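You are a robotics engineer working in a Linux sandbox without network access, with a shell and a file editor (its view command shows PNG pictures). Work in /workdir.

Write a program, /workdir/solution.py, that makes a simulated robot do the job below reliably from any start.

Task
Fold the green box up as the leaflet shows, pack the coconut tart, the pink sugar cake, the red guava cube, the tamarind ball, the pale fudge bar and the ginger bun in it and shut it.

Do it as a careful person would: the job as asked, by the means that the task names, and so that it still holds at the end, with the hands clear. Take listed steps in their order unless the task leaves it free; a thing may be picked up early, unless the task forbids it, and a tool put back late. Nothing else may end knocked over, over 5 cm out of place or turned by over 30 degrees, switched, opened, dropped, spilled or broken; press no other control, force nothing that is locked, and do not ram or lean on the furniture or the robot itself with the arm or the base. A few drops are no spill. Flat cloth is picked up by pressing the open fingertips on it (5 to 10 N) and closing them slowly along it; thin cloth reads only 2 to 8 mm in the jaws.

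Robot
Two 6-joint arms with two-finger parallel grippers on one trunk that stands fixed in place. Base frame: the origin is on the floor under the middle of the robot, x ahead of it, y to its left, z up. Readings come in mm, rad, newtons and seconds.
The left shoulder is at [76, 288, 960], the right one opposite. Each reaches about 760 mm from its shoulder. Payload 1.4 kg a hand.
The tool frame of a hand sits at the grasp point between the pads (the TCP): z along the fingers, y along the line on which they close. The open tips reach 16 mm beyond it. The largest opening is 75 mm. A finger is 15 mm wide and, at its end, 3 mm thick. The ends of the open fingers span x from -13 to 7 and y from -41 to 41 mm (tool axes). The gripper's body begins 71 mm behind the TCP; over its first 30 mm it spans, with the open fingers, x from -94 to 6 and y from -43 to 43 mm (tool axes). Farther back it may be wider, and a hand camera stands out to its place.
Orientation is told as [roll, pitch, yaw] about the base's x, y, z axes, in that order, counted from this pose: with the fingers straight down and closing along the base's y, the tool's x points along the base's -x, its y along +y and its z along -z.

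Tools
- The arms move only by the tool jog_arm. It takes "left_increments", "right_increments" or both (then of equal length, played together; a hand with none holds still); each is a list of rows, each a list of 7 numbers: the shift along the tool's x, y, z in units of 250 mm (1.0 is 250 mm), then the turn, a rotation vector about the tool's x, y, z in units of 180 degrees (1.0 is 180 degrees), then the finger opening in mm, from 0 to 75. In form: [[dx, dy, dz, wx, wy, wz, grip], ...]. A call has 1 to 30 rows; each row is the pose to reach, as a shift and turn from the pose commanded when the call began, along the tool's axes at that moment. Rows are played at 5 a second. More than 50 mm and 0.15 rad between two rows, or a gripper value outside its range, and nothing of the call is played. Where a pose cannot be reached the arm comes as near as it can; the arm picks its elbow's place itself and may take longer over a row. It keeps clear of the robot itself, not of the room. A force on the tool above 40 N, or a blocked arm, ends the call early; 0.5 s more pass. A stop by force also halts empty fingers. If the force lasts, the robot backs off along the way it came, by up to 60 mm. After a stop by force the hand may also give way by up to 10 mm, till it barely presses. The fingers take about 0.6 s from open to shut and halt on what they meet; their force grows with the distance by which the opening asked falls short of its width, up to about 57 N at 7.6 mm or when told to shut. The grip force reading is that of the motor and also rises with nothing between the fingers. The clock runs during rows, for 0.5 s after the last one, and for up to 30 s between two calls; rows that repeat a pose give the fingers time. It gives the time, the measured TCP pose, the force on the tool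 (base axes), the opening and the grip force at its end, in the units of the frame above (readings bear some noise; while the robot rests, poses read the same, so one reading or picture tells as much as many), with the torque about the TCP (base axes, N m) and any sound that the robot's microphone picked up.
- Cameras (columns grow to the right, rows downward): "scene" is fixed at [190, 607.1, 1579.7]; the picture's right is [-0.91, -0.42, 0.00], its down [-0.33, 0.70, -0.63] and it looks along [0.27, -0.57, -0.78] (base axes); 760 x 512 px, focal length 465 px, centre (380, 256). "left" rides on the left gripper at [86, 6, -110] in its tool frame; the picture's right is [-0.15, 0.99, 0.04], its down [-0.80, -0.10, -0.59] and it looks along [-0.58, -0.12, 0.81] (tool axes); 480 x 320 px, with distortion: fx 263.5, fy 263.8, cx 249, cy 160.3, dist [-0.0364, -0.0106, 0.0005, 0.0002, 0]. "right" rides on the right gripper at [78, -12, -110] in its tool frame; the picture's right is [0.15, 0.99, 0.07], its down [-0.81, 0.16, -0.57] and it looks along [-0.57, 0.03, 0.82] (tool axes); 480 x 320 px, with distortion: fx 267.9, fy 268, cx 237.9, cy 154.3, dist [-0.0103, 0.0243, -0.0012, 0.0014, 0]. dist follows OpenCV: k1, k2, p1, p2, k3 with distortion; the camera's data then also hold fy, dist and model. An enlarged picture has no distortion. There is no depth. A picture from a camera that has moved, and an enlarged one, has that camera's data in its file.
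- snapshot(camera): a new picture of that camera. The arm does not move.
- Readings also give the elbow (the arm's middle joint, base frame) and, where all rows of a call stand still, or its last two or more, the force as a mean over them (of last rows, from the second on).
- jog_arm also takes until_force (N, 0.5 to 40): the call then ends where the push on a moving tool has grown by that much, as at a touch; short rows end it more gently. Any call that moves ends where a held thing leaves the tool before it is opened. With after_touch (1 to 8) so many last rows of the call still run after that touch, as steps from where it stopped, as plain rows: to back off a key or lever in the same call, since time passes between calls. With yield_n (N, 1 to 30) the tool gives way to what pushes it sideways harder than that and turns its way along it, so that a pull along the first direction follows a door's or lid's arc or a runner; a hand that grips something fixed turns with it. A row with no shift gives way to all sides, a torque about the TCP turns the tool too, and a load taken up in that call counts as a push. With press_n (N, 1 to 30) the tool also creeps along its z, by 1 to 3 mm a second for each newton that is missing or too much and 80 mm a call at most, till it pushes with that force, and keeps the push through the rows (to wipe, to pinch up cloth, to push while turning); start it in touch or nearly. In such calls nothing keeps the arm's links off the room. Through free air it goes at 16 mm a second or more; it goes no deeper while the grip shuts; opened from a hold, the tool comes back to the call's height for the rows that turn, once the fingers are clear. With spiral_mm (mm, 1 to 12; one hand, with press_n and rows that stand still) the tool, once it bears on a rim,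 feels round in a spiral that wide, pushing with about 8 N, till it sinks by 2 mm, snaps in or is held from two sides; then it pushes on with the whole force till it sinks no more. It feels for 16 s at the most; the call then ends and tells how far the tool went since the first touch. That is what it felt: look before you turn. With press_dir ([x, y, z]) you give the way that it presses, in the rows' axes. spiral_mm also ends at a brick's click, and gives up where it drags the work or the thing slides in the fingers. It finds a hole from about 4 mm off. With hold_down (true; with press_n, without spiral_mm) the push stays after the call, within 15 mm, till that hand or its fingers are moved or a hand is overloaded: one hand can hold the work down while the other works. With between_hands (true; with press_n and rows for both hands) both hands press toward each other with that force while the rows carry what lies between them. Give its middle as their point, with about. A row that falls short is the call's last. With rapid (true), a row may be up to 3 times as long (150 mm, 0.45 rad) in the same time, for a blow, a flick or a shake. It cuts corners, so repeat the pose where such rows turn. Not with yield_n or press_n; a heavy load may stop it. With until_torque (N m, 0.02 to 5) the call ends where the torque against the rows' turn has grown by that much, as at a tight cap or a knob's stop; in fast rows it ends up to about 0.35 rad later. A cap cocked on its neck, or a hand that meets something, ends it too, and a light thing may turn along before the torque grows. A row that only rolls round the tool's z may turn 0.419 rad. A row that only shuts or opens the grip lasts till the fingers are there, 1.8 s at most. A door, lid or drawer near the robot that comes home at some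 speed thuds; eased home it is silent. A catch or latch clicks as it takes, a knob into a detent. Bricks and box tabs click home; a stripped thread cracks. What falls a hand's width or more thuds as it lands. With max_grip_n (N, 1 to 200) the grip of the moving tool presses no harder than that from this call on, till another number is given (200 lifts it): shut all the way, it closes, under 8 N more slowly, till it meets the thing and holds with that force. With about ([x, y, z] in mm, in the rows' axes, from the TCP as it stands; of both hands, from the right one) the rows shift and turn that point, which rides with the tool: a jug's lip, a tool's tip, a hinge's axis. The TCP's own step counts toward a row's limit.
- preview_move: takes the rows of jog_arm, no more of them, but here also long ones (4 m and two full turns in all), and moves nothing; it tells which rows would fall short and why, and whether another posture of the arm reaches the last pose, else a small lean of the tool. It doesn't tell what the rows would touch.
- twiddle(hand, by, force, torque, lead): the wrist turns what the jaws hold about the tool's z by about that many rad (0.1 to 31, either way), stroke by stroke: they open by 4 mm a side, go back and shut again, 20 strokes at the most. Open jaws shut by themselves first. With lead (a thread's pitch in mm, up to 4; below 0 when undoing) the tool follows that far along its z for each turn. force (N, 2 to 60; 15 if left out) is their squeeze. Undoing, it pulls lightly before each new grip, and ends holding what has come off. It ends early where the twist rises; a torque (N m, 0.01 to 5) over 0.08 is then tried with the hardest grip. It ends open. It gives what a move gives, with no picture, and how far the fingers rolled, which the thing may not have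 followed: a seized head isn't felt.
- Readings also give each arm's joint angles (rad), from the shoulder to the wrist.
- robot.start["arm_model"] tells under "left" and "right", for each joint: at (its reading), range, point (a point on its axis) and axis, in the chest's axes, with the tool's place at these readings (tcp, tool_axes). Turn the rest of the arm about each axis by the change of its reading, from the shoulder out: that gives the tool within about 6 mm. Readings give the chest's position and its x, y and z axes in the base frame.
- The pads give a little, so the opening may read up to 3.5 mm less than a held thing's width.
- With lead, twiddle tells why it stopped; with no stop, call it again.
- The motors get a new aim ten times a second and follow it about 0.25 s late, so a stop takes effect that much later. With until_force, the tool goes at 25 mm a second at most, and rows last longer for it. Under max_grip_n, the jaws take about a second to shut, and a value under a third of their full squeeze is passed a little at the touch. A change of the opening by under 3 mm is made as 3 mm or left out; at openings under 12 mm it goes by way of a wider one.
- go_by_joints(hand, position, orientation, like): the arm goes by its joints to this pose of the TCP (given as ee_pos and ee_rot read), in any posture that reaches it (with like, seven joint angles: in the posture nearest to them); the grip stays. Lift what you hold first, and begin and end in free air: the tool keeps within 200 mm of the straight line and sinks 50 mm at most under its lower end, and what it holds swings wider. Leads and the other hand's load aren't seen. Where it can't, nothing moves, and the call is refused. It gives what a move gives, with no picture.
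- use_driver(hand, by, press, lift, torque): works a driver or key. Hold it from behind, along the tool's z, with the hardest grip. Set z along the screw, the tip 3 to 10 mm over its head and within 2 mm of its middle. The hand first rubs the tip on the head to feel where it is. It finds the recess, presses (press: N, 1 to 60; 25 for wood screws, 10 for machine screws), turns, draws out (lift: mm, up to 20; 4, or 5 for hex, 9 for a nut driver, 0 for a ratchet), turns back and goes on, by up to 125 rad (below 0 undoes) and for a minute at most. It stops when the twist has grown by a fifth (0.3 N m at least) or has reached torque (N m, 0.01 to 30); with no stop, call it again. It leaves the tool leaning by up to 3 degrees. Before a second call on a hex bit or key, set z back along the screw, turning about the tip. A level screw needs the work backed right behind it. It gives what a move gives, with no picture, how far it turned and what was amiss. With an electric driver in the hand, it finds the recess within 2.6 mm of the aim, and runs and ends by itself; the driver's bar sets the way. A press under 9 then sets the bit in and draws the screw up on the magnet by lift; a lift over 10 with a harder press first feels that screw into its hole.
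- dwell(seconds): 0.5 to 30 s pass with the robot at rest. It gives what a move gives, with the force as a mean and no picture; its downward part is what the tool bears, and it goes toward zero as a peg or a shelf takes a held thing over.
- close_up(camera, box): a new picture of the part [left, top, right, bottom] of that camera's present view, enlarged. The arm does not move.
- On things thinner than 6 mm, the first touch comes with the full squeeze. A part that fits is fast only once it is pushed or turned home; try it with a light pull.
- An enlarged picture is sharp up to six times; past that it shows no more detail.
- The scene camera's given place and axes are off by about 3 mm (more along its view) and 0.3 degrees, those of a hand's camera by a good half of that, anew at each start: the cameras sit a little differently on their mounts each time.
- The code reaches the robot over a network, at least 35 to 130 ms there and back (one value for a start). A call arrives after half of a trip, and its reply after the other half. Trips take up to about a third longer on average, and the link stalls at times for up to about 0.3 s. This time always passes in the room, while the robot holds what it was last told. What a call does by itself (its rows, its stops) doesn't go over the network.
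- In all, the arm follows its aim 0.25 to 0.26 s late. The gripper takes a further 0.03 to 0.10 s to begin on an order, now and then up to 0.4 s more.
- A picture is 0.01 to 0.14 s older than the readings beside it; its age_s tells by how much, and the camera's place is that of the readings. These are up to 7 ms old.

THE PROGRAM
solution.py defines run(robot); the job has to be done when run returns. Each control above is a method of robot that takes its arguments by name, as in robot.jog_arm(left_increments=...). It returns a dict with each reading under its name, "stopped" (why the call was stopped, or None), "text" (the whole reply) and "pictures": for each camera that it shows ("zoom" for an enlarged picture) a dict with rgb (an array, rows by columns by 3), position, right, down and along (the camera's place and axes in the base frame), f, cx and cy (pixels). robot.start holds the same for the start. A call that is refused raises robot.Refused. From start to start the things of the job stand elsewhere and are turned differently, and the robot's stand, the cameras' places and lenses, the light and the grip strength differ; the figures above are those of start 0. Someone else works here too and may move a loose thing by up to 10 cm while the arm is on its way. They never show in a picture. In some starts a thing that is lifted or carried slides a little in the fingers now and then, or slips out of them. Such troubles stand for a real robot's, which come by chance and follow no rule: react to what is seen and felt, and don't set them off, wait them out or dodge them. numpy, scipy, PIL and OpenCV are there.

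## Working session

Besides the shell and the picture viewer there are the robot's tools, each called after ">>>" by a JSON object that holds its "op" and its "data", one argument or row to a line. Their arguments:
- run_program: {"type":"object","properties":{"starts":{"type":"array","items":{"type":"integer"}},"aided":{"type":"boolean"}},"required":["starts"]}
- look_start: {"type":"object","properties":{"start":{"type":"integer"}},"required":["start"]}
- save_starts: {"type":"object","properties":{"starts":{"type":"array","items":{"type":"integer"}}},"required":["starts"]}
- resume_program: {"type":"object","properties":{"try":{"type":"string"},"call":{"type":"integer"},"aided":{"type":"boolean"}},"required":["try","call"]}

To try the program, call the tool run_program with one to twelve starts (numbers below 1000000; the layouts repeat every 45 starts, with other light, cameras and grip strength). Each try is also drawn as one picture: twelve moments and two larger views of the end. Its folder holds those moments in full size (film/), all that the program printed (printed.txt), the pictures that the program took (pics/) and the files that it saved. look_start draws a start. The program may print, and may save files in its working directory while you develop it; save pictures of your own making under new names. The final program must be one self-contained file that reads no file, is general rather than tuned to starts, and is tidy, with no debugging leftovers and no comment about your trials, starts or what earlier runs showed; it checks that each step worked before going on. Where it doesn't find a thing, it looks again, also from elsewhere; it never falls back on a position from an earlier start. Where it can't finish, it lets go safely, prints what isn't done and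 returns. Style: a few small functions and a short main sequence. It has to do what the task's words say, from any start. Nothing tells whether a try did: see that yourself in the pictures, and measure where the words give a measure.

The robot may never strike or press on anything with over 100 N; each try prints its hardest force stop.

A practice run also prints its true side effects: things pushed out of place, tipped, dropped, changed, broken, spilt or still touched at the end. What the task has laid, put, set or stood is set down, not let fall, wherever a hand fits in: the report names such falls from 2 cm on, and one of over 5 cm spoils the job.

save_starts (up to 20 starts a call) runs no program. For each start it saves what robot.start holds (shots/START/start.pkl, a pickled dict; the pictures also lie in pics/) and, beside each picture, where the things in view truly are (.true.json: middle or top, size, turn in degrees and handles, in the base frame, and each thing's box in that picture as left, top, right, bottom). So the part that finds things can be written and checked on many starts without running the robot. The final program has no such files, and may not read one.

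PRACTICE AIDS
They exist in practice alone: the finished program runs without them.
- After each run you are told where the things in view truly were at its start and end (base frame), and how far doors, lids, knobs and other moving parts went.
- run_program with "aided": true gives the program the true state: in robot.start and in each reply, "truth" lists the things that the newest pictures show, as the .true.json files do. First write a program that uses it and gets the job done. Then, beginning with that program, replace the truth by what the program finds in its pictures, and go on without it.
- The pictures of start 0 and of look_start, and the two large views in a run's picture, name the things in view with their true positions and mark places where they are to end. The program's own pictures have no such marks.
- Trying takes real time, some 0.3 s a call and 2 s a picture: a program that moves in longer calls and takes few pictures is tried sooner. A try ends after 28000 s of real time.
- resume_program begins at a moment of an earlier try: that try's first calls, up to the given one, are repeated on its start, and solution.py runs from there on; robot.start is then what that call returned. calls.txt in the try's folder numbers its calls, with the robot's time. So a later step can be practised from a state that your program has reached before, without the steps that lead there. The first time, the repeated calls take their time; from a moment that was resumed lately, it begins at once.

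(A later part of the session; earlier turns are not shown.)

```bash
cd /workdir && ls src dev && wc -l src/*.py && cat src/a_*.py src/b_*.py
```

```text
dev:
__pycache__
an1.py
an2.py
back1.py
build.sh
cal1.pkl
cal1.py
cal2.py
close1.py
clr.py
core.py
draw.py
dry.py
dry2.py
e_fold_v1.py
ed.py
ex.py
fing.py
fold.py
front1.py
front2.py
full.py
harness.py
keep.py
keep2.py
keep3.py
leaf.py
lg.sh
lib0.py
lib1.py
lk.py
lower1.py
lq.sh
ls.sh
main.py
mont.py
pack1.py
phase1.py
phase2.py
phase2b.py
phase2c.py
phase2d.py
pm.py
press1.py
r2.py
r3.py
r4.py
r5.py
r6.py
reach.py
showlook.py
showsw.py
steps.py
stroke_old.py
t1.py
t10.py
t11.py
t12.py
t13.py
t14.py
t2.pkl
t2.py
t3.py
t4.py
t5.py
t6.py
t7.py
t8.py
t9.py
top.py
tuck1.py
u.py
wings2.py

src:
a_arm.py
b_see.py
c_cal.py
d_box.py
e_fold.py
f_pack.py
g_shut.py
z_main.py
  267 src/a_arm.py
  214 src/b_see.py
   85 src/c_cal.py
   99 src/d_box.py
  461 src/e_fold.py
  215 src/f_pack.py
   94 src/g_shut.py
   58 src/z_main.py
 1493 total
import copy
import functools
import itertools
import re
from collections import namedtuple

import cv2
import numpy as np
from scipy import ndimage
from scipy.optimize import least_squares
from scipy.spatial.transform import Rotation

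X, Y, Z = np.eye(3)
DOWN = np.diag([-1.0, 1.0, -1.0])
TIP = np.array([1.0, 0.0, 16.0])
JOINTS = [0, 1, 3, 4, 5, 6]
STIFFNESS = np.array([70, 70, 70, 30, 10, 10]) * 1000.0  # N mm per rad
FLEX = 0.1
TRUNK = 175, 865  # its front and its top
CARD = 3.0
NEAR, FAR = -1, 1
# Points on the fingers, the gripper's body and its camera, from the fingertips.
HAND = np.array([point for part in ([(0,), (-35, 0, 35), (0, -25, -50)], [(-45,), (-40, 0, 40), (-45,)],
                                    [(-94, -45, 5), (-45, 0, 45), (-80, -115)], [(60, 100), (-20, 20), (-110, -145)])
                 for point in itertools.product(*part)])

# A place for the fingertips, with the opening, and the force that they apply
# at `lever` mm along the closing line.
Way = namedtuple("Way", "p R grip force lever", defaults=(0 * Z, 0.0))


class Trouble(Exception):
    """A step did not go as planned."""


def turn(axis, degrees):
    return cv2.Rodrigues(np.radians(degrees) * np.asarray(axis, float))[0]


def exp(vector):
    return cv2.Rodrigues(np.asarray(vector, float))[0]


def log(R):
    return Rotation.from_matrix(R).as_rotvec()


def polar(degrees):
    return np.array([np.cos(np.radians(degrees)), np.sin(np.radians(degrees))])


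def unit(vectors):
    return vectors / (np.linalg.norm(vectors, axis=-1, keepdims=True) + 1e-12)


def dot(a, b):
    return (a * b).sum(-1)


def apart(a, b):
    return np.linalg.norm((a - b)[..., :2], axis=-1)


def rotated(axes, vectors):
    return np.einsum("nij,nj->ni", axes, vectors)


def camera_place(picture):
    axes = np.transpose([picture[key] for key in ("right", "down", "along")])
    return np.array(picture["position"], float), Rotation.from_matrix(axes).as_matrix()


# ---------------------------------------------------------------- the arms

class Arm:
    """One soft arm, with its joint offsets, friction and give made up for."""

    def __init__(self, robot, name, box):
        self.robot, self.name, self.box, self.other = robot, name, box, None
        model, chest = robot.start["arm_model"][name], np.array(robot.start["chest position"])
        self.zero, self.range, self.points, self.axes = (
            np.array(model[key])[JOINTS] for key in ("at", "range", "point", "axis"))
        self.points += chest
        self.axes /= np.linalg.norm(self.axes, axis=1, keepdims=True)
        self.tool = Rotation.from_matrix(np.transpose(model["tool_axes"])).as_matrix()
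        self.tip = model["tcp"] + chest + self.tool @ TIP
        eye, axes = camera_place(robot.start["pictures"][name])
        self.eye, self.eye_axes = self.tool.T @ (eye - self.tip), self.tool.T @ axes
        self.q = self.aim = self.command = self.zero
        self.offset, self.shift = np.zeros(6), np.zeros(3)
        self.lead = np.array([[-4, -25, -19, -14, -13, -13], [4, 23, 10, 15, 14, 12]]) / 1000
        self.sense, self.nudge = np.zeros((2, 6))
        self.way = Way(*self.pose(), 75)
        self.reply, self.adrift, self.taken_at, self.clicks = robot.start, False, None, 0

    def forward(self, q):
        """Fingertip place, tool axes and Jacobian at these joint angles."""
        R, shift, axes, points = np.eye(3), self.shift, [], []
        for axis, point, angle in zip(self.axes, self.points, q - self.zero):
            axes.append(R @ axis)
            points.append(R @ point + shift)
            step = exp(axis * angle)
            shift, R = shift + R @ (point - step @ point), R @ step
        p = R @ self.tip + shift
        return p, R @ self.tool, np.vstack([np.cross(axes, p - points).T, np.transpose(axes)])

    def pose(self):
        return self.forward(self.q + self.offset)[:2]

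    def solve(self, way, seed=None, margin=0.03):
        """Joint readings for a way point, or None where it is out of reach."""
        if seed is None:
            x, y, _ = way.p - 170 * way.R[:, 2] - self.points[0]
            seed = np.array([np.arctan2(y, x) * self.axes[0, 2], 0.7, 1.6, 0.5, 1.57, 0])
        q = seed
        for _ in range(40):
            p, R, J = self.forward(q + self.offset)
            error = np.r_[way.p - p, 200 * log(way.R @ R.T)]
            if np.abs(error).max() < 0.05:
                return q
            J[3:] *= 200
            step = np.linalg.solve(J.T @ J + 10 * np.eye(6), J.T @ error)
            q = np.clip(q + step * min(1, 0.4 / np.abs(step).max()), *(self.range + [margin, -margin]).T)
        return None

    def joints(self, way, seed=None):
        q = self.solve(way, seed)
        if q is None:
            raise Trouble(f"the {self.name} hand cannot reach {np.round(way.p)}")
        return q

    def lines(self, ways, speed, count=None):
        """Joint aims, five a second, along straight lines through the way points."""
        path, a, q = [], self.way, self.aim
        for b in ways:
            twist = log(b.R @ a.R.T)
            length = max(np.linalg.norm(b.p - a.p), 150 * np.linalg.norm(twist),
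                         abs(b.grip - a.grip) / 1.5, 1.5 * np.linalg.norm(b.force - a.force))
            steps = count or max(1, int(np.ceil(5 * length / speed)))
            for t in np.arange(1, steps + 1) / steps:
                p, _, grip, force, lever = (u + t * (v - u) for u, v in zip(a, b))
                way = Way(p, exp(t * twist) @ a.R, grip, force, lever)
                q = self.joints(way, q)
                path.append((q, way))
            a = b
        return path

    def go(self, *ways, speed=120, wait=0.0, **options):
        """Straight through the way points, then `wait` seconds at the last."""
        path = self.lines(ways, speed)
        self.play(path + path[-1:] * int(5 * wait), options)

    def go_both(self, mine, others, steps):
        """Both hands in step, with so many rows for each pair of way points."""
        self.play(self.lines(mine, 0, steps), {}, self.other.lines(others, 0, steps))

    def swing(self, way):
        """Through free air by the joints, and over the box if that is in the way."""
        if self.adrift:
            self.rejoin()
        routes = []
        for lift in 0, 45, 90, 140:
            level = min(self.way.p[2], way.p[2]) + lift
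            ends = [self.solve(end._replace(p=np.maximum(end.p, [-np.inf, -np.inf, level]))) for end in (self.way, way)]
            corners = [self.aim] + [q for q in ends if lift and q is not None] + [self.joints(way)]
            route = np.vstack([np.linspace(a, b, int(np.abs(b - a).max() / 0.022) + 2)[1:]
                               for a, b in zip(corners, corners[1:])])
            swept = np.vstack([p + HAND @ R.T for p, R, _ in map(self.forward, route + self.offset)])
            touches = self.box.touches(swept) + (swept[:, ::2] < TRUNK).all(1).sum()
            routes.append((touches, lift, route[::-5][::-1]))
            if not touches:
                break
        self.play([(q, way) for q in min(routes)[2]], {})

    def settle(self, way, tolerance=2.0):
        """Go to a free way point and nudge the joints until the readings agree with it."""
        before = self.q
        self.go(way, speed=70, wait=0.4)
        for j in np.flatnonzero((self.q - before) * self.sense > 0.01):
            side = int(self.sense[j] > 0)
            self.lead[side, j] += np.clip(self.command[j] - self.q[j] - self.lead[side, j], -0.015, 0.015) / 4
        for _ in range(4):
            if np.linalg.norm(self.pose()[0] - way.p) < tolerance:
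                return
            miss = np.where(np.abs(self.aim - self.q) > 0.003, self.aim - self.q, 0)
            self.nudge = np.where(miss * self.sense < 0, 0, self.nudge + np.clip(0.8 * miss, -0.015, 0.015))
            self.sense = np.where(miss, np.sign(miss), self.sense)
            self.go(way, wait=0.2)

    def commands(self, path):
        """Joint commands that lead the aims by friction and load."""
        commands, last = [], self.motor if self.way.force.any() else self.q
        previous = self.command
        for q, way in path:
            _, R, J = self.forward(q + self.offset)
            give = J.T @ np.r_[way.force, np.cross(way.lever * R[:, 1], way.force)] / STIFFNESS
            motor = q + FLEX * give
            self.nudge = self.nudge * np.exp(-np.abs(motor - last) / 0.03)
            self.sense, last = np.clip(self.sense + (motor - last) / 0.0012, -1, 1), motor
            lead = self.lead.mean(0) + self.sense * (self.lead[1] - self.lead[0]) / 2
            command = np.clip(motor + give + lead + self.nudge, *(self.range + [0.01, -0.01]).T)
            step = J @ (command - previous)
            count = int(max(np.linalg.norm(step[:3]) / 44, np.linalg.norm(step[3:]) / 0.14)) + 1
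            commands += [(c, way.grip) for c in np.linspace(previous, command, count + 1)[1:]]
            previous = command
        (self.aim, self.way), self.motor = path[-1], last
        return commands

    def rows(self, commands):
        p0, R0, _ = self.forward(self.command)
        rows = []
        for self.command, grip in commands:
            p, R, _ = self.forward(self.command)
            shift = R0.T @ (p - R @ TIP - p0) + TIP
            rows.append(np.r_[shift / 250, log(R0.T @ R) / np.pi, np.clip(grip, 0, 75)].tolist())
        return rows

    def play(self, path, options, others=None):
        plans = {arm: arm.commands(aims) for arm, aims in ((self, path), (self.other, others)) if aims}
        length = max(map(len, plans.values()))
        for i in range(0, length, 30):
            rows = {arm.name + "_increments": arm.rows((plan + plan[-1:] * length)[i:min(i + 30, length)])
                    for arm, plan in plans.items()}
            reply = self.robot.jog_arm(**rows, **options)
            self.read(reply)
            short = re.search(".*out of reach.*", reply["text"])
            if reply["stopped"] or short:
                others = others or [(self.other.aim, self.other.way)]
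                self.lose_track()
                self.other.lose_track()
                snap = re.search(r"row (\d+).*left the tool", reply["stopped"] or "")
                if "passed its limit" in (reply["stopped"] or "") and path[-1][1].force.any():
                    return  # it was meant to press
                if self.taken_at or not snap:
                    raise Trouble(reply["stopped"] or short[0])
                done = min(i + int(snap[1]), length - 1) / length  # card that snaps over is no reason to stop
                return self.play(path[int(done * len(path)):], options, others[int(done * len(others)):])

    def read(self, reply):
        self.clicks += reply["text"].partition("heard:")[2].partition("\n")[0].count("click")
        for arm in (self, self.other):
            arm.reply, arm.q = reply, np.array(reply[arm.name + "_joint angles"])[JOINTS]

    def lose_track(self):
        self.aim = self.command = self.q
        self.way, self.adrift = Way(*self.pose(), self.way.grip), True

    def rejoin(self):
        """Set the robot's own commanded pose anew, after a move that was cut short."""
        p, R, _ = self.forward(self.command)
        self.read(self.robot.go_by_joints(hand=self.name, position=(p - R @ TIP - self.shift).tolist(),
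                                          orientation=Rotation.from_matrix(R @ DOWN).as_euler("xyz").tolist()))
        self.adrift = False

    def grip(self, opening, force=200, wait=0.6):
        self.go(self.way._replace(grip=opening), speed=999, wait=wait, max_grip_n=force)

    def step(self, vector, speed=120):
        self.go(self.way._replace(p=self.way.p + vector, force=0 * Z), speed=speed)

    @property
    def width(self):
        return self.reply[self.name + "_gripper_width"]

    @property
    def squeeze(self):
        return self.reply[self.name + "_grasp_force"]


# ---------------------------------------------------------------- seeing the box

class Place(namedtuple("Place", "origin yaw")):
    """Where the box is: the table under the middle of its base, with y toward the lid."""

    @property
    def R(self):
        return turn(Z, self.yaw)

    def at(self, x, y, z=0.0):
        return self.origin + self.R @ [x, y, z]

    def moved(self, x, y, yaw=0.0):
        return Place(np.array([x, y, self.origin[2]]), yaw)

    def toward(self, goal, share):
        """Part of the way to another place, turning about the middle of the flat blank."""
        yaw = self.yaw + share * (goal.yaw - self.yaw)
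        return Place((1 - share) * self.at(*MIDDLE) + share * goal.at(*MIDDLE) - turn(Z, yaw) @ MIDDLE, yaw)


Panel = namedtuple("Panel", "parent hinge out outline")


def blank():
    """The panels of the flat box, each with the crease by which it hangs on its parent."""
    def mirrored(*half):
        return np.array(half + tuple((-x, y) for x, y in half[::-1]))
    panels = {
        "base": Panel(None, 81.5 * Y, -Y, mirrored((106.5, -81.5), (106.5, 81.5))),
        "front": Panel("base", -81.5 * Y, -Y, mirrored((106.5, -124), (106.5, -81.5))),
        "top": Panel("front", -124 * Y, -Y, mirrored((102.6, -131.3), (103, -124))),
        "inner": Panel("top", -131.3 * Y, -Y, mirrored(
            (40.7, -171.8), (42.5, -174.7), (73.5, -174.7), (75.3, -171.8), (100, -171.8), (102.6, -131.3))),
        "back": Panel(None, 81.5 * Y, Y, mirrored((106.2, 81.5), (106.2, 125))),
        "lid": Panel("back", 125 * Y, Y, mirrored((102, 125), (102, 277.5))),
        "flap": Panel("lid", 277.5 * Y, Y, mirrored((97, 277.5), (85.2, 312.3)))}
    for side, which in (NEAR, "near "), (FAR, "far "):
        for name, parent, hinge, out, *outline in (
                ("side", "base", 106.5, side * X, (106.5, -78.5), (149, -78.5), (149, 78.5), (106.5, 78.5)),
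                ("front ear", which + "side", 78.5, -Y,
                 (109.3, -78.5), (109.3, -133.3), (137.2, -133.3), (147.2, -113.5), (147.2, -78.5)),
                ("back ear", which + "side", 78.5, Y,
                 (109.3, 78.5), (147.2, 78.5), (147.2, 109.5), (137.2, 129.2), (109.3, 129.2)),
                ("wing", "lid", 102, side * X,
                 (102, 131.8), (113, 136), (124, 148.5), (136.6, 169.7), (136.6, 257.7), (102, 271.3))):
            panels[which + name] = Panel(parent, hinge * out, out, np.array(outline[::side]) * [side, 1])
    return panels


PANELS = blank()
MIDDLE = 70 * Y
INDEX = {name: i for i, name in enumerate(PANELS)}
CHART = np.full((1200, 1200), -1, np.int16)
for _name, _panel in PANELS.items():
    cv2.fillPoly(CHART, [np.int32(np.round(2 * _panel.outline + 400))], INDEX[_name])


def panel_at(points):
    column, row = np.clip(2 * points[..., :2] + 400.5, 0, 1199).astype(int).T
    return CHART[row, column].T


def rim_points():
    """Points around all panels, once for each face: panel, face, place, outward direction, whether cut."""
    found = []
    for i, panel in enumerate(PANELS.values()):
        corners = np.pad(panel.outline, ((0, 0), (0, 1)))
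        for a, b in zip(corners, np.roll(corners, -1, 0)):
            count = int(np.linalg.norm(b - a) / 7)
            found += [(i, face, a + (b - a) * (k + 0.5) / count, np.cross(unit(b - a), Z))
                      for k in range(count) for face in (-1, 1)]
    owner, face, points, out = map(np.array, zip(*found))
    return owner, face, points, out, panel_at(points + 1.4 * out) < 0


OWNER, FACE, RIM, OUTWARD, CUT = rim_points()


def frames(state):
    """Axes and origins that take each panel from the flat blank to the room."""
    placed = {None: (turn(Z, state[3]), state[:3] + CARD / 2 * Z)}
    for (name, panel), angle in zip(PANELS.items(), state[4:]):
        R, origin = placed[panel.parent]
        folded = R @ turn([panel.out[1], -panel.out[0], 0], angle)
        placed[name] = folded, origin + (R - folded) @ panel.hinge
    return map(np.array, zip(*(placed[name] for name in PANELS)))


class View:
    """A picture without distortion or colour cast, and the place of its camera."""

    def __init__(self, picture):
        self.K = np.array([[picture["f"], 0, picture["cx"] - 0.5],
                           [0, picture.get("fy") or picture["f"], picture["cy"] - 0.5], [0, 0, 1]])
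        self.p, self.R = camera_place(picture)
        rgb = cv2.undistort(np.float32(picture["rgb"]) + 3, self.K, picture.get("dist"))
        self.clear = cv2.erode(np.uint8(rgb[..., 0] > 2), np.ones((5, 5)), borderValue=0)
        rgb = cv2.GaussianBlur(np.maximum(rgb, 1), (0, 0), 0.8)
        self.rgb = rgb / np.median(rgb[rgb.min(2) > 0.85 * np.percentile(rgb.min(2), 97)], axis=0)
        red, green, blue = np.moveaxis(self.rgb, 2, 0)
        self.greenness = green - (red + blue) / 2
        self.green = np.uint8(green > np.maximum(1.22 * red, 1.08 * blue))

    def project(self, points, shake=np.zeros(6)):
        seen = (points - self.p - shake[:3]) @ exp(shake[3:] / 200) @ self.R @ self.K.T
        return seen[..., :2] / np.maximum(seen[..., 2:], 1)

    def on_level(self, pixels, height):
        rays = np.insert(pixels, 2, 1, axis=-1) @ np.linalg.inv(self.K).T @ self.R.T
        return self.p + rays * (height - self.p[2]) / np.minimum(rays[..., 2:], -1e-3)


def sample(image, pixels, order=0):
    return ndimage.map_coordinates(image, [pixels[..., 1], pixels[..., 0]], order=order)


def borders(view, state):
    """Where the green should end in this view: panels, points on them, and the way out of the green."""
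    axes, origins = frames(state)
    R, eyes = axes[OWNER], np.einsum("pji,pj->pi", axes, view.p - origins)[:, None]

    def depth(points):
        rays = unit(points - view.p) @ axes
        far = -eyes[..., 2] / (rays[..., 2] + 1e-9)
        hit = (far > 0) & (panel_at(eyes + far[..., None] * rays) == np.arange(len(axes))[:, None])
        return np.where(hit, far, np.inf).min(0)

    points, out, normal = rotated(R, RIM) + origins[OWNER], rotated(R, OUTWARD), R[:, :, 2] * FACE[:, None]
    distance, eye = np.linalg.norm(view.p - points, axis=1), unit(view.p - points)
    pixel = distance / view.K[0, 0]
    aside = unit(np.cross(np.cross(out, normal), eye))
    aside *= np.sign(dot(aside, normal))[:, None]
    points = points + CARD / 2 * np.where(CUT[:, None], normal, aside)
    beyond, across = (np.isfinite(depth(points + way * (2.5 + 2 * pixel[:, None]) * aside)) for way in (1, -1))
    flutes_show = CARD * dot(out, eye) > np.maximum(pixel, 1)
    usable = np.where(CUT, np.where(flutes_show, beyond, (beyond != across) & (dot(normal, eye) > 0)),
                      across & ~beyond)
    pixels = view.project(points)
    usable &= (depth(points) > distance - 6) & (sample(view.clear, pixels) > 0)
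    leaving = unit(((aside * np.where(beyond, -1, 1)[:, None]) @ view.R)[:, :2])
    local = np.einsum("nji,nj->ni", R, points - origins[OWNER])
    return OWNER[usable], local[usable], pixels[usable], leaving[usable]


def edges(view, pixels, leaving, reach):
    """How far along each line the green ends, and whether it does."""
    steps = np.arange(-reach - 4, reach + 4.1, 0.25)
    lines = pixels[:, None] + steps[:, None] * leaving[:, None]
    level = sample(view.greenness, lines, 1)
    drop = -4 * ndimage.gaussian_filter1d(level, 2, axis=1, order=1)[:, 12:-12]
    fair = (sample(view.green, lines[:, :-24]) & sample(view.clear, lines[:, 24:])) > 0
    fair &= (drop > 0.1 * level[:, :-24]) & (drop >= np.roll(drop, 1, 1)) & (drop >= np.roll(drop, -1, 1))
    merit = fair * drop * np.maximum(0, 1 - (steps[12:-12] / (reach + 0.9)) ** 2)
    return steps[12:-12][merit.argmax(1)], merit.max(1, initial=0) > 0.004


Fit = namedtuple("Fit", "state shake weight support")


def fit(view, state, spread, unrest=4.0, reach=22):
    """Fit the box, and the camera's place a little, to the edges in a view."""
    spread = np.r_[spread, [unrest] * 6]
    free, start = np.flatnonzero(spread), np.r_[state, np.zeros(6)]
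    values = start.copy()
    for reach in np.r_[np.geomspace(reach, 3, 9), 3, 3]:
        moved = copy.copy(view)
        moved.p, moved.R = view.p + values[-6:-3], exp(values[-3:] / 200) @ view.R
        owner, local, pixels, leaving = borders(moved, values[:-6])
        miss, found = edges(view, pixels, leaving, reach)

        def shift(values):
            axes, origins = frames(values[:-6])
            return dot(view.project(rotated(axes[owner], local) + origins[owner], values[-6:]) - pixels, leaving)

        slopes = np.transpose([shift(values + 0.01 * step) / 0.01 for step in np.eye(len(values))[free]])
        step, noise = np.zeros(len(free)), reach / 4
        doubt = spread[free] ** 2 + (free < 4) * 2 * (values - start)[free] ** 2
        for _ in range(4):
            trusted = slopes.T * found / (noise ** 2 + (miss - slopes @ step) ** 2) / 4
            weight = trusted @ slopes + np.diag(1 / doubt)
            step = np.linalg.solve(weight, trusted @ miss + (start - values)[free] / doubt)
        values[free] += step
    agree = found & (np.abs(miss) < 1.6)
    return Fit(values[:-6], values[-6:], weight[-6:, -6:], agree.sum() / (len(agree) + 10))


def misfit(view, seen):
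    """The share of the box's shape that is not green, and of the green that is not the box."""
    shape = 0 * view.green
    for R, origin, panel in zip(*frames(seen.state), PANELS.values()):
        cv2.fillPoly(shape, [np.int32(view.project(panel.outline @ R[:, :2].T + origin, seen.shake))], 1)
    wrong = cv2.erode((shape ^ view.green) & view.clear, np.ones((5, 5)))
    return wrong.sum() / (((shape | view.green) & view.clear).sum() + 1)


def search(view, state, turns):
    """Slide the box's shape over the whole table, and fit it where it covers the most green."""
    corner, cell = np.array([0, -500]), 4
    grid = np.moveaxis(np.mgrid[:230, :330], 0, -1) * cell + corner
    pixels = view.project(np.insert(np.float64(grid), 2, state[2], axis=2))
    chart = np.float32((2.0 * sample(view.green, pixels) - 1) * sample(view.clear, pixels))
    tries = []
    for yaw in state[3] + turns:
        shape = np.zeros((170, 170), np.float32)
        for R, origin, panel in zip(*frames(np.r_[state[:3], yaw, state[4:]]), PANELS.values()):
            shadow = view.on_level(view.project(panel.outline @ R[:, :2].T + origin), state[2])
            cv2.fillPoly(shape, [np.int32((shadow - state[:3])[:, 1::-1] / cell + 85.5)], 1)
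        scores = cv2.filter2D(chart, -1, 2 * shape - cv2.dilate(shape, np.ones((11, 11))))
        best = np.unravel_index(scores.argmax(), scores.shape)
        tries.append((scores.max(), *grid[best], state[2], yaw))
    return np.r_[max(tries)[1:], state[4:]]
```

```bash
cd /workdir && cat src/c_*.py src/d_*.py
```

```text
def scene_view(robot):
    return View(robot.snapshot(camera="scene")["pictures"]["scene"])


def hand_view(arm):
    """A picture from the hand's camera, with the hand itself masked."""
    view = View(arm.robot.snapshot(camera=arm.name)["pictures"][arm.name])
    p, R = arm.pose()
    view.p, view.R = p + R @ arm.eye, R @ arm.eye_axes
    for side in -1, 1:
        finger = (FINGER + arm.width / 2 * Y) * [1, side, 1]
        cv2.fillConvexPoly(view.clear, cv2.convexHull(np.int32(view.project(p + finger @ R.T))), 0)
    view.clear[int(0.81 * len(view.clear)):] = 0
    return view


FINGER = np.array([(8, -3, 3), (8, 6, 3), (-8, -3, 3), (10, -3, -71), (10, 28, -62), (-91, 30, -60), (-91, -4, -60)])


def upright(camera):
    """Tool axes with the fingers straight down and the hand's camera on this side."""
    return np.column_stack([camera, np.cross(camera, Z), -Z])


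def heading(degrees):
    return np.r_[polar(degrees), 0]


def gaze(arm, target, eye, camera, grip=75):
    """The way point that shows the target above the fingertips, seen from `eye`."""
    level = upright(camera)
    now, wanted = level @ unit([-0.36, 0, 0.93]), unit(target - eye)
    R = exp(unit(np.cross(now, wanted)) * np.arccos(now @ wanted)) @ level
    return Way(eye - R @ arm.eye, R, grip)


def rest(arm, swivel=0.0):
    """Draw the arm back above its base, turned away from the other one by `swivel` rad."""
    q = [swivel * np.sign(arm.points[0, 1] * arm.axes[0, 2]), 0, 1.75, 1.25, 1.57, 0]
    arm.swing(Way(*arm.forward(q + arm.offset)[:2], arm.way.grip))


def viewpoints(arm, place, low, high):
    """Hand poses of all sorts, within the given corners, that show the flat box."""
    dice = np.random.default_rng(0)
    for _ in range(3000):
        eye = dice.uniform(low, high) + place.origin * Z
        target = place.at(*dice.uniform([-80, -120], [80, 220]))
        way = gaze(arm, target, eye, heading(dice.uniform(0, 360)))
        sight = target - eye
        if (way.p[2] > place.origin[2] + 80 and 270 < way.p[0] < 500 and way.R[2, 2] < -0.6
                and 180 < np.linalg.norm(sight) < -1.7 * sight[2] and (way.p - 180 * way.R[:, 2])[0] > 210
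                and arm.solve(way, margin=0.15) is not None):
            yield way


def calibrate(arm, state, ways):
    """Find the joints' offsets, and how the arm's base and camera sit, from views of the flat box."""
    spread = np.r_[0.01, 0.015, 0.015, 0.06, 0.02, 0.06, 15, 8, 5, [2.5] * 3, [0.003] * 3]
    eye, eye_axes, errors, sights = arm.eye, arm.eye_axes, 0 * spread, []

    def misses(errors):
        arm.offset, arm.shift, slid, twist = np.split(errors * spread, [6, 9, 12])
        arm.eye, arm.eye_axes = eye + slid, exp(twist) @ eye_axes
        found = [errors]
        for q, seen_p, seen_R, weight in sights:
            p, R, _ = arm.forward(q + arm.offset)
            miss = np.r_[seen_p - p - R @ arm.eye, 200 * log(seen_R @ (R @ arm.eye_axes).T)]
            found.append(2 * np.arcsinh(weight @ miss / 2))
        return np.concatenate(found)

    for way in itertools.islice(ways, 30):
        arm.swing(way)
        view = hand_view(arm)
        seen = fit(view, state, 0 * state, unrest=30, reach=70 if len(sights) < 3 else 25)
        if seen.support > 0.68:
            weight = np.linalg.cholesky(np.linalg.inv(np.linalg.inv(seen.weight) / 2 + 0.6 * np.eye(6))).T
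            sights.append((arm.q, view.p + seen.shake[:3], exp(seen.shake[3:] / 200) @ view.R, weight))
            errors = least_squares(misses, errors, max_nfev=4).x
            misses(errors)
        if len(sights) == 16:
            return
    raise Trouble(f"the {arm.name} camera does not see the box well enough")


class Box:
    """What is known of the box: its place, and the angle of each crease."""

    def __init__(self, robot):
        self.robot, self.state = robot, np.r_[400, 0, 740, 0, np.zeros(len(PANELS))]
        self.seen = self.state.copy()

    def __getitem__(self, name):
        return self.state[4 + INDEX[name]]

    def __setitem__(self, name, angle):
        self.state[4 + INDEX[name]] = angle

    @property
    def place(self):
        return Place(self.state[:3].copy(), (self.state[3] + 160) % 360 - 160)

    @place.setter
    def place(self, place):
        self.state[:4] = *place.origin, place.yaw

    def touches(self, points):
        """How many of the points come near a panel."""
        axes, origins = frames(self.state)
        local = (points - origins[:, None]) @ axes
        return np.sum((np.abs(local[..., 2]) < 12) & (panel_at(local) == np.arange(len(axes))[:, None]))

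    def find_flat(self):
        """Find the flat box, and the table's height, with the fixed camera."""
        view = scene_view(self.robot)
        rough = search(view, self.state, np.arange(0, 360, 4))
        seen = fit(view, rough, np.r_[30, 30, 20, 10, np.zeros(len(PANELS))], unrest=0.001, reach=10)
        if seen.support < 0.45:
            raise Trouble("the box is not to be seen")
        self.state = seen.state

    def look(self, view, *moved):
        """Measure the box in a view. The creases named may have moved less than intended."""
        loose = np.r_[[False] * 4, [name in moved for name in PANELS]]
        spread = np.where(loose, 12, np.r_[10, 10, 0, 4, 0.3 + 1.5 * (np.abs(self.state[4:]) > 5)])
        guesses = [self.state + share * loose * (self.seen - self.state) for share in (0, 0.5, 1)[:1 + 2 * len(moved)]]

        def merit(guess):
            seen = fit(view, guess, spread)
            strayed = np.linalg.norm((seen.state - guess) / np.maximum(spread, 1))
            return seen.support - 0.04 * min(strayed, 5) - 0.025 * (guess != self.state).any(), seen.state.tolist()

        best = max(map(merit, guesses))
        if best[0] < 0.45:
            best = max(best, *(merit(search(view, guess, np.arange(-40, 41, 5))) for guess in guesses[::2]))
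        if best[0] < 0.35:
            raise Trouble("the box does not look as it should")
        self.state, self.seen = np.array(best[1]), np.array(best[1])


def survey(arm, box, spot, *moved, slant=20, side=180, distance=290):
    """Measure the box from above a spot on it, with the camera as nearly as may be on the given side."""
    axes, origins = frames(box.state)
    target = box.place.at(*spot)
    distance = max(distance, (rotated(axes[OWNER], RIM) + origins[OWNER] - target)[:, 2].max() + 175)
    sides = box.place.yaw + side + np.array([0, -30, 30, -60, 60, -90, 90])
    ways = (gaze(arm, target + 25 * heading(side), target + distance * turn(heading(side + 90), slant + more) @ Z,
                 heading(side)) for side in sides for more in (0, -10, 10, -20, 20))
    arm.swing(first(arm, (way for way in ways if (way.p - 180 * way.R[:, 2])[0] > 210)))
    view = hand_view(arm)
    box.look(view, *moved)
    return view


def first(arm, ways):
    """The first of the way points that is well within reach."""
    for way in ways:
        if arm.solve(way, margin=0.08) is not None:
            return way
    raise Trouble(f"the {arm.name} hand cannot reach its work")


def shifted(arm, way, step):
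    """The way point, moved by as much of the step as the arm can reach."""
    ways = (way._replace(p=way.p + share * step) for share in (1, 0.8, 0.6, 0.3))
    return next((moved for moved in ways if arm.solve(moved, margin=0.04) is not None), way)


def get_bearings(left, right, box):
    """Find the flat box and calibrate both arms on it."""
    rest(right, 0.6)
    rest(left, -1.3)
    box.find_flat()
    before = box.place
    rest(left, 1.2)
    for arm, low, high, swivel in (right, -300, 220, 0.6), (left, 0, 480, -1.3):
        calibrate(arm, box.state, viewpoints(arm, before, [220, low, 170], [520, high, 330]))
        rest(arm, swivel)
    check = Box(box.robot)
    check.find_flat()
    if np.linalg.norm(check.place.at(*MIDDLE) - before.at(*MIDDLE)) > 6:
        raise Trouble("the box was moved meanwhile")
```

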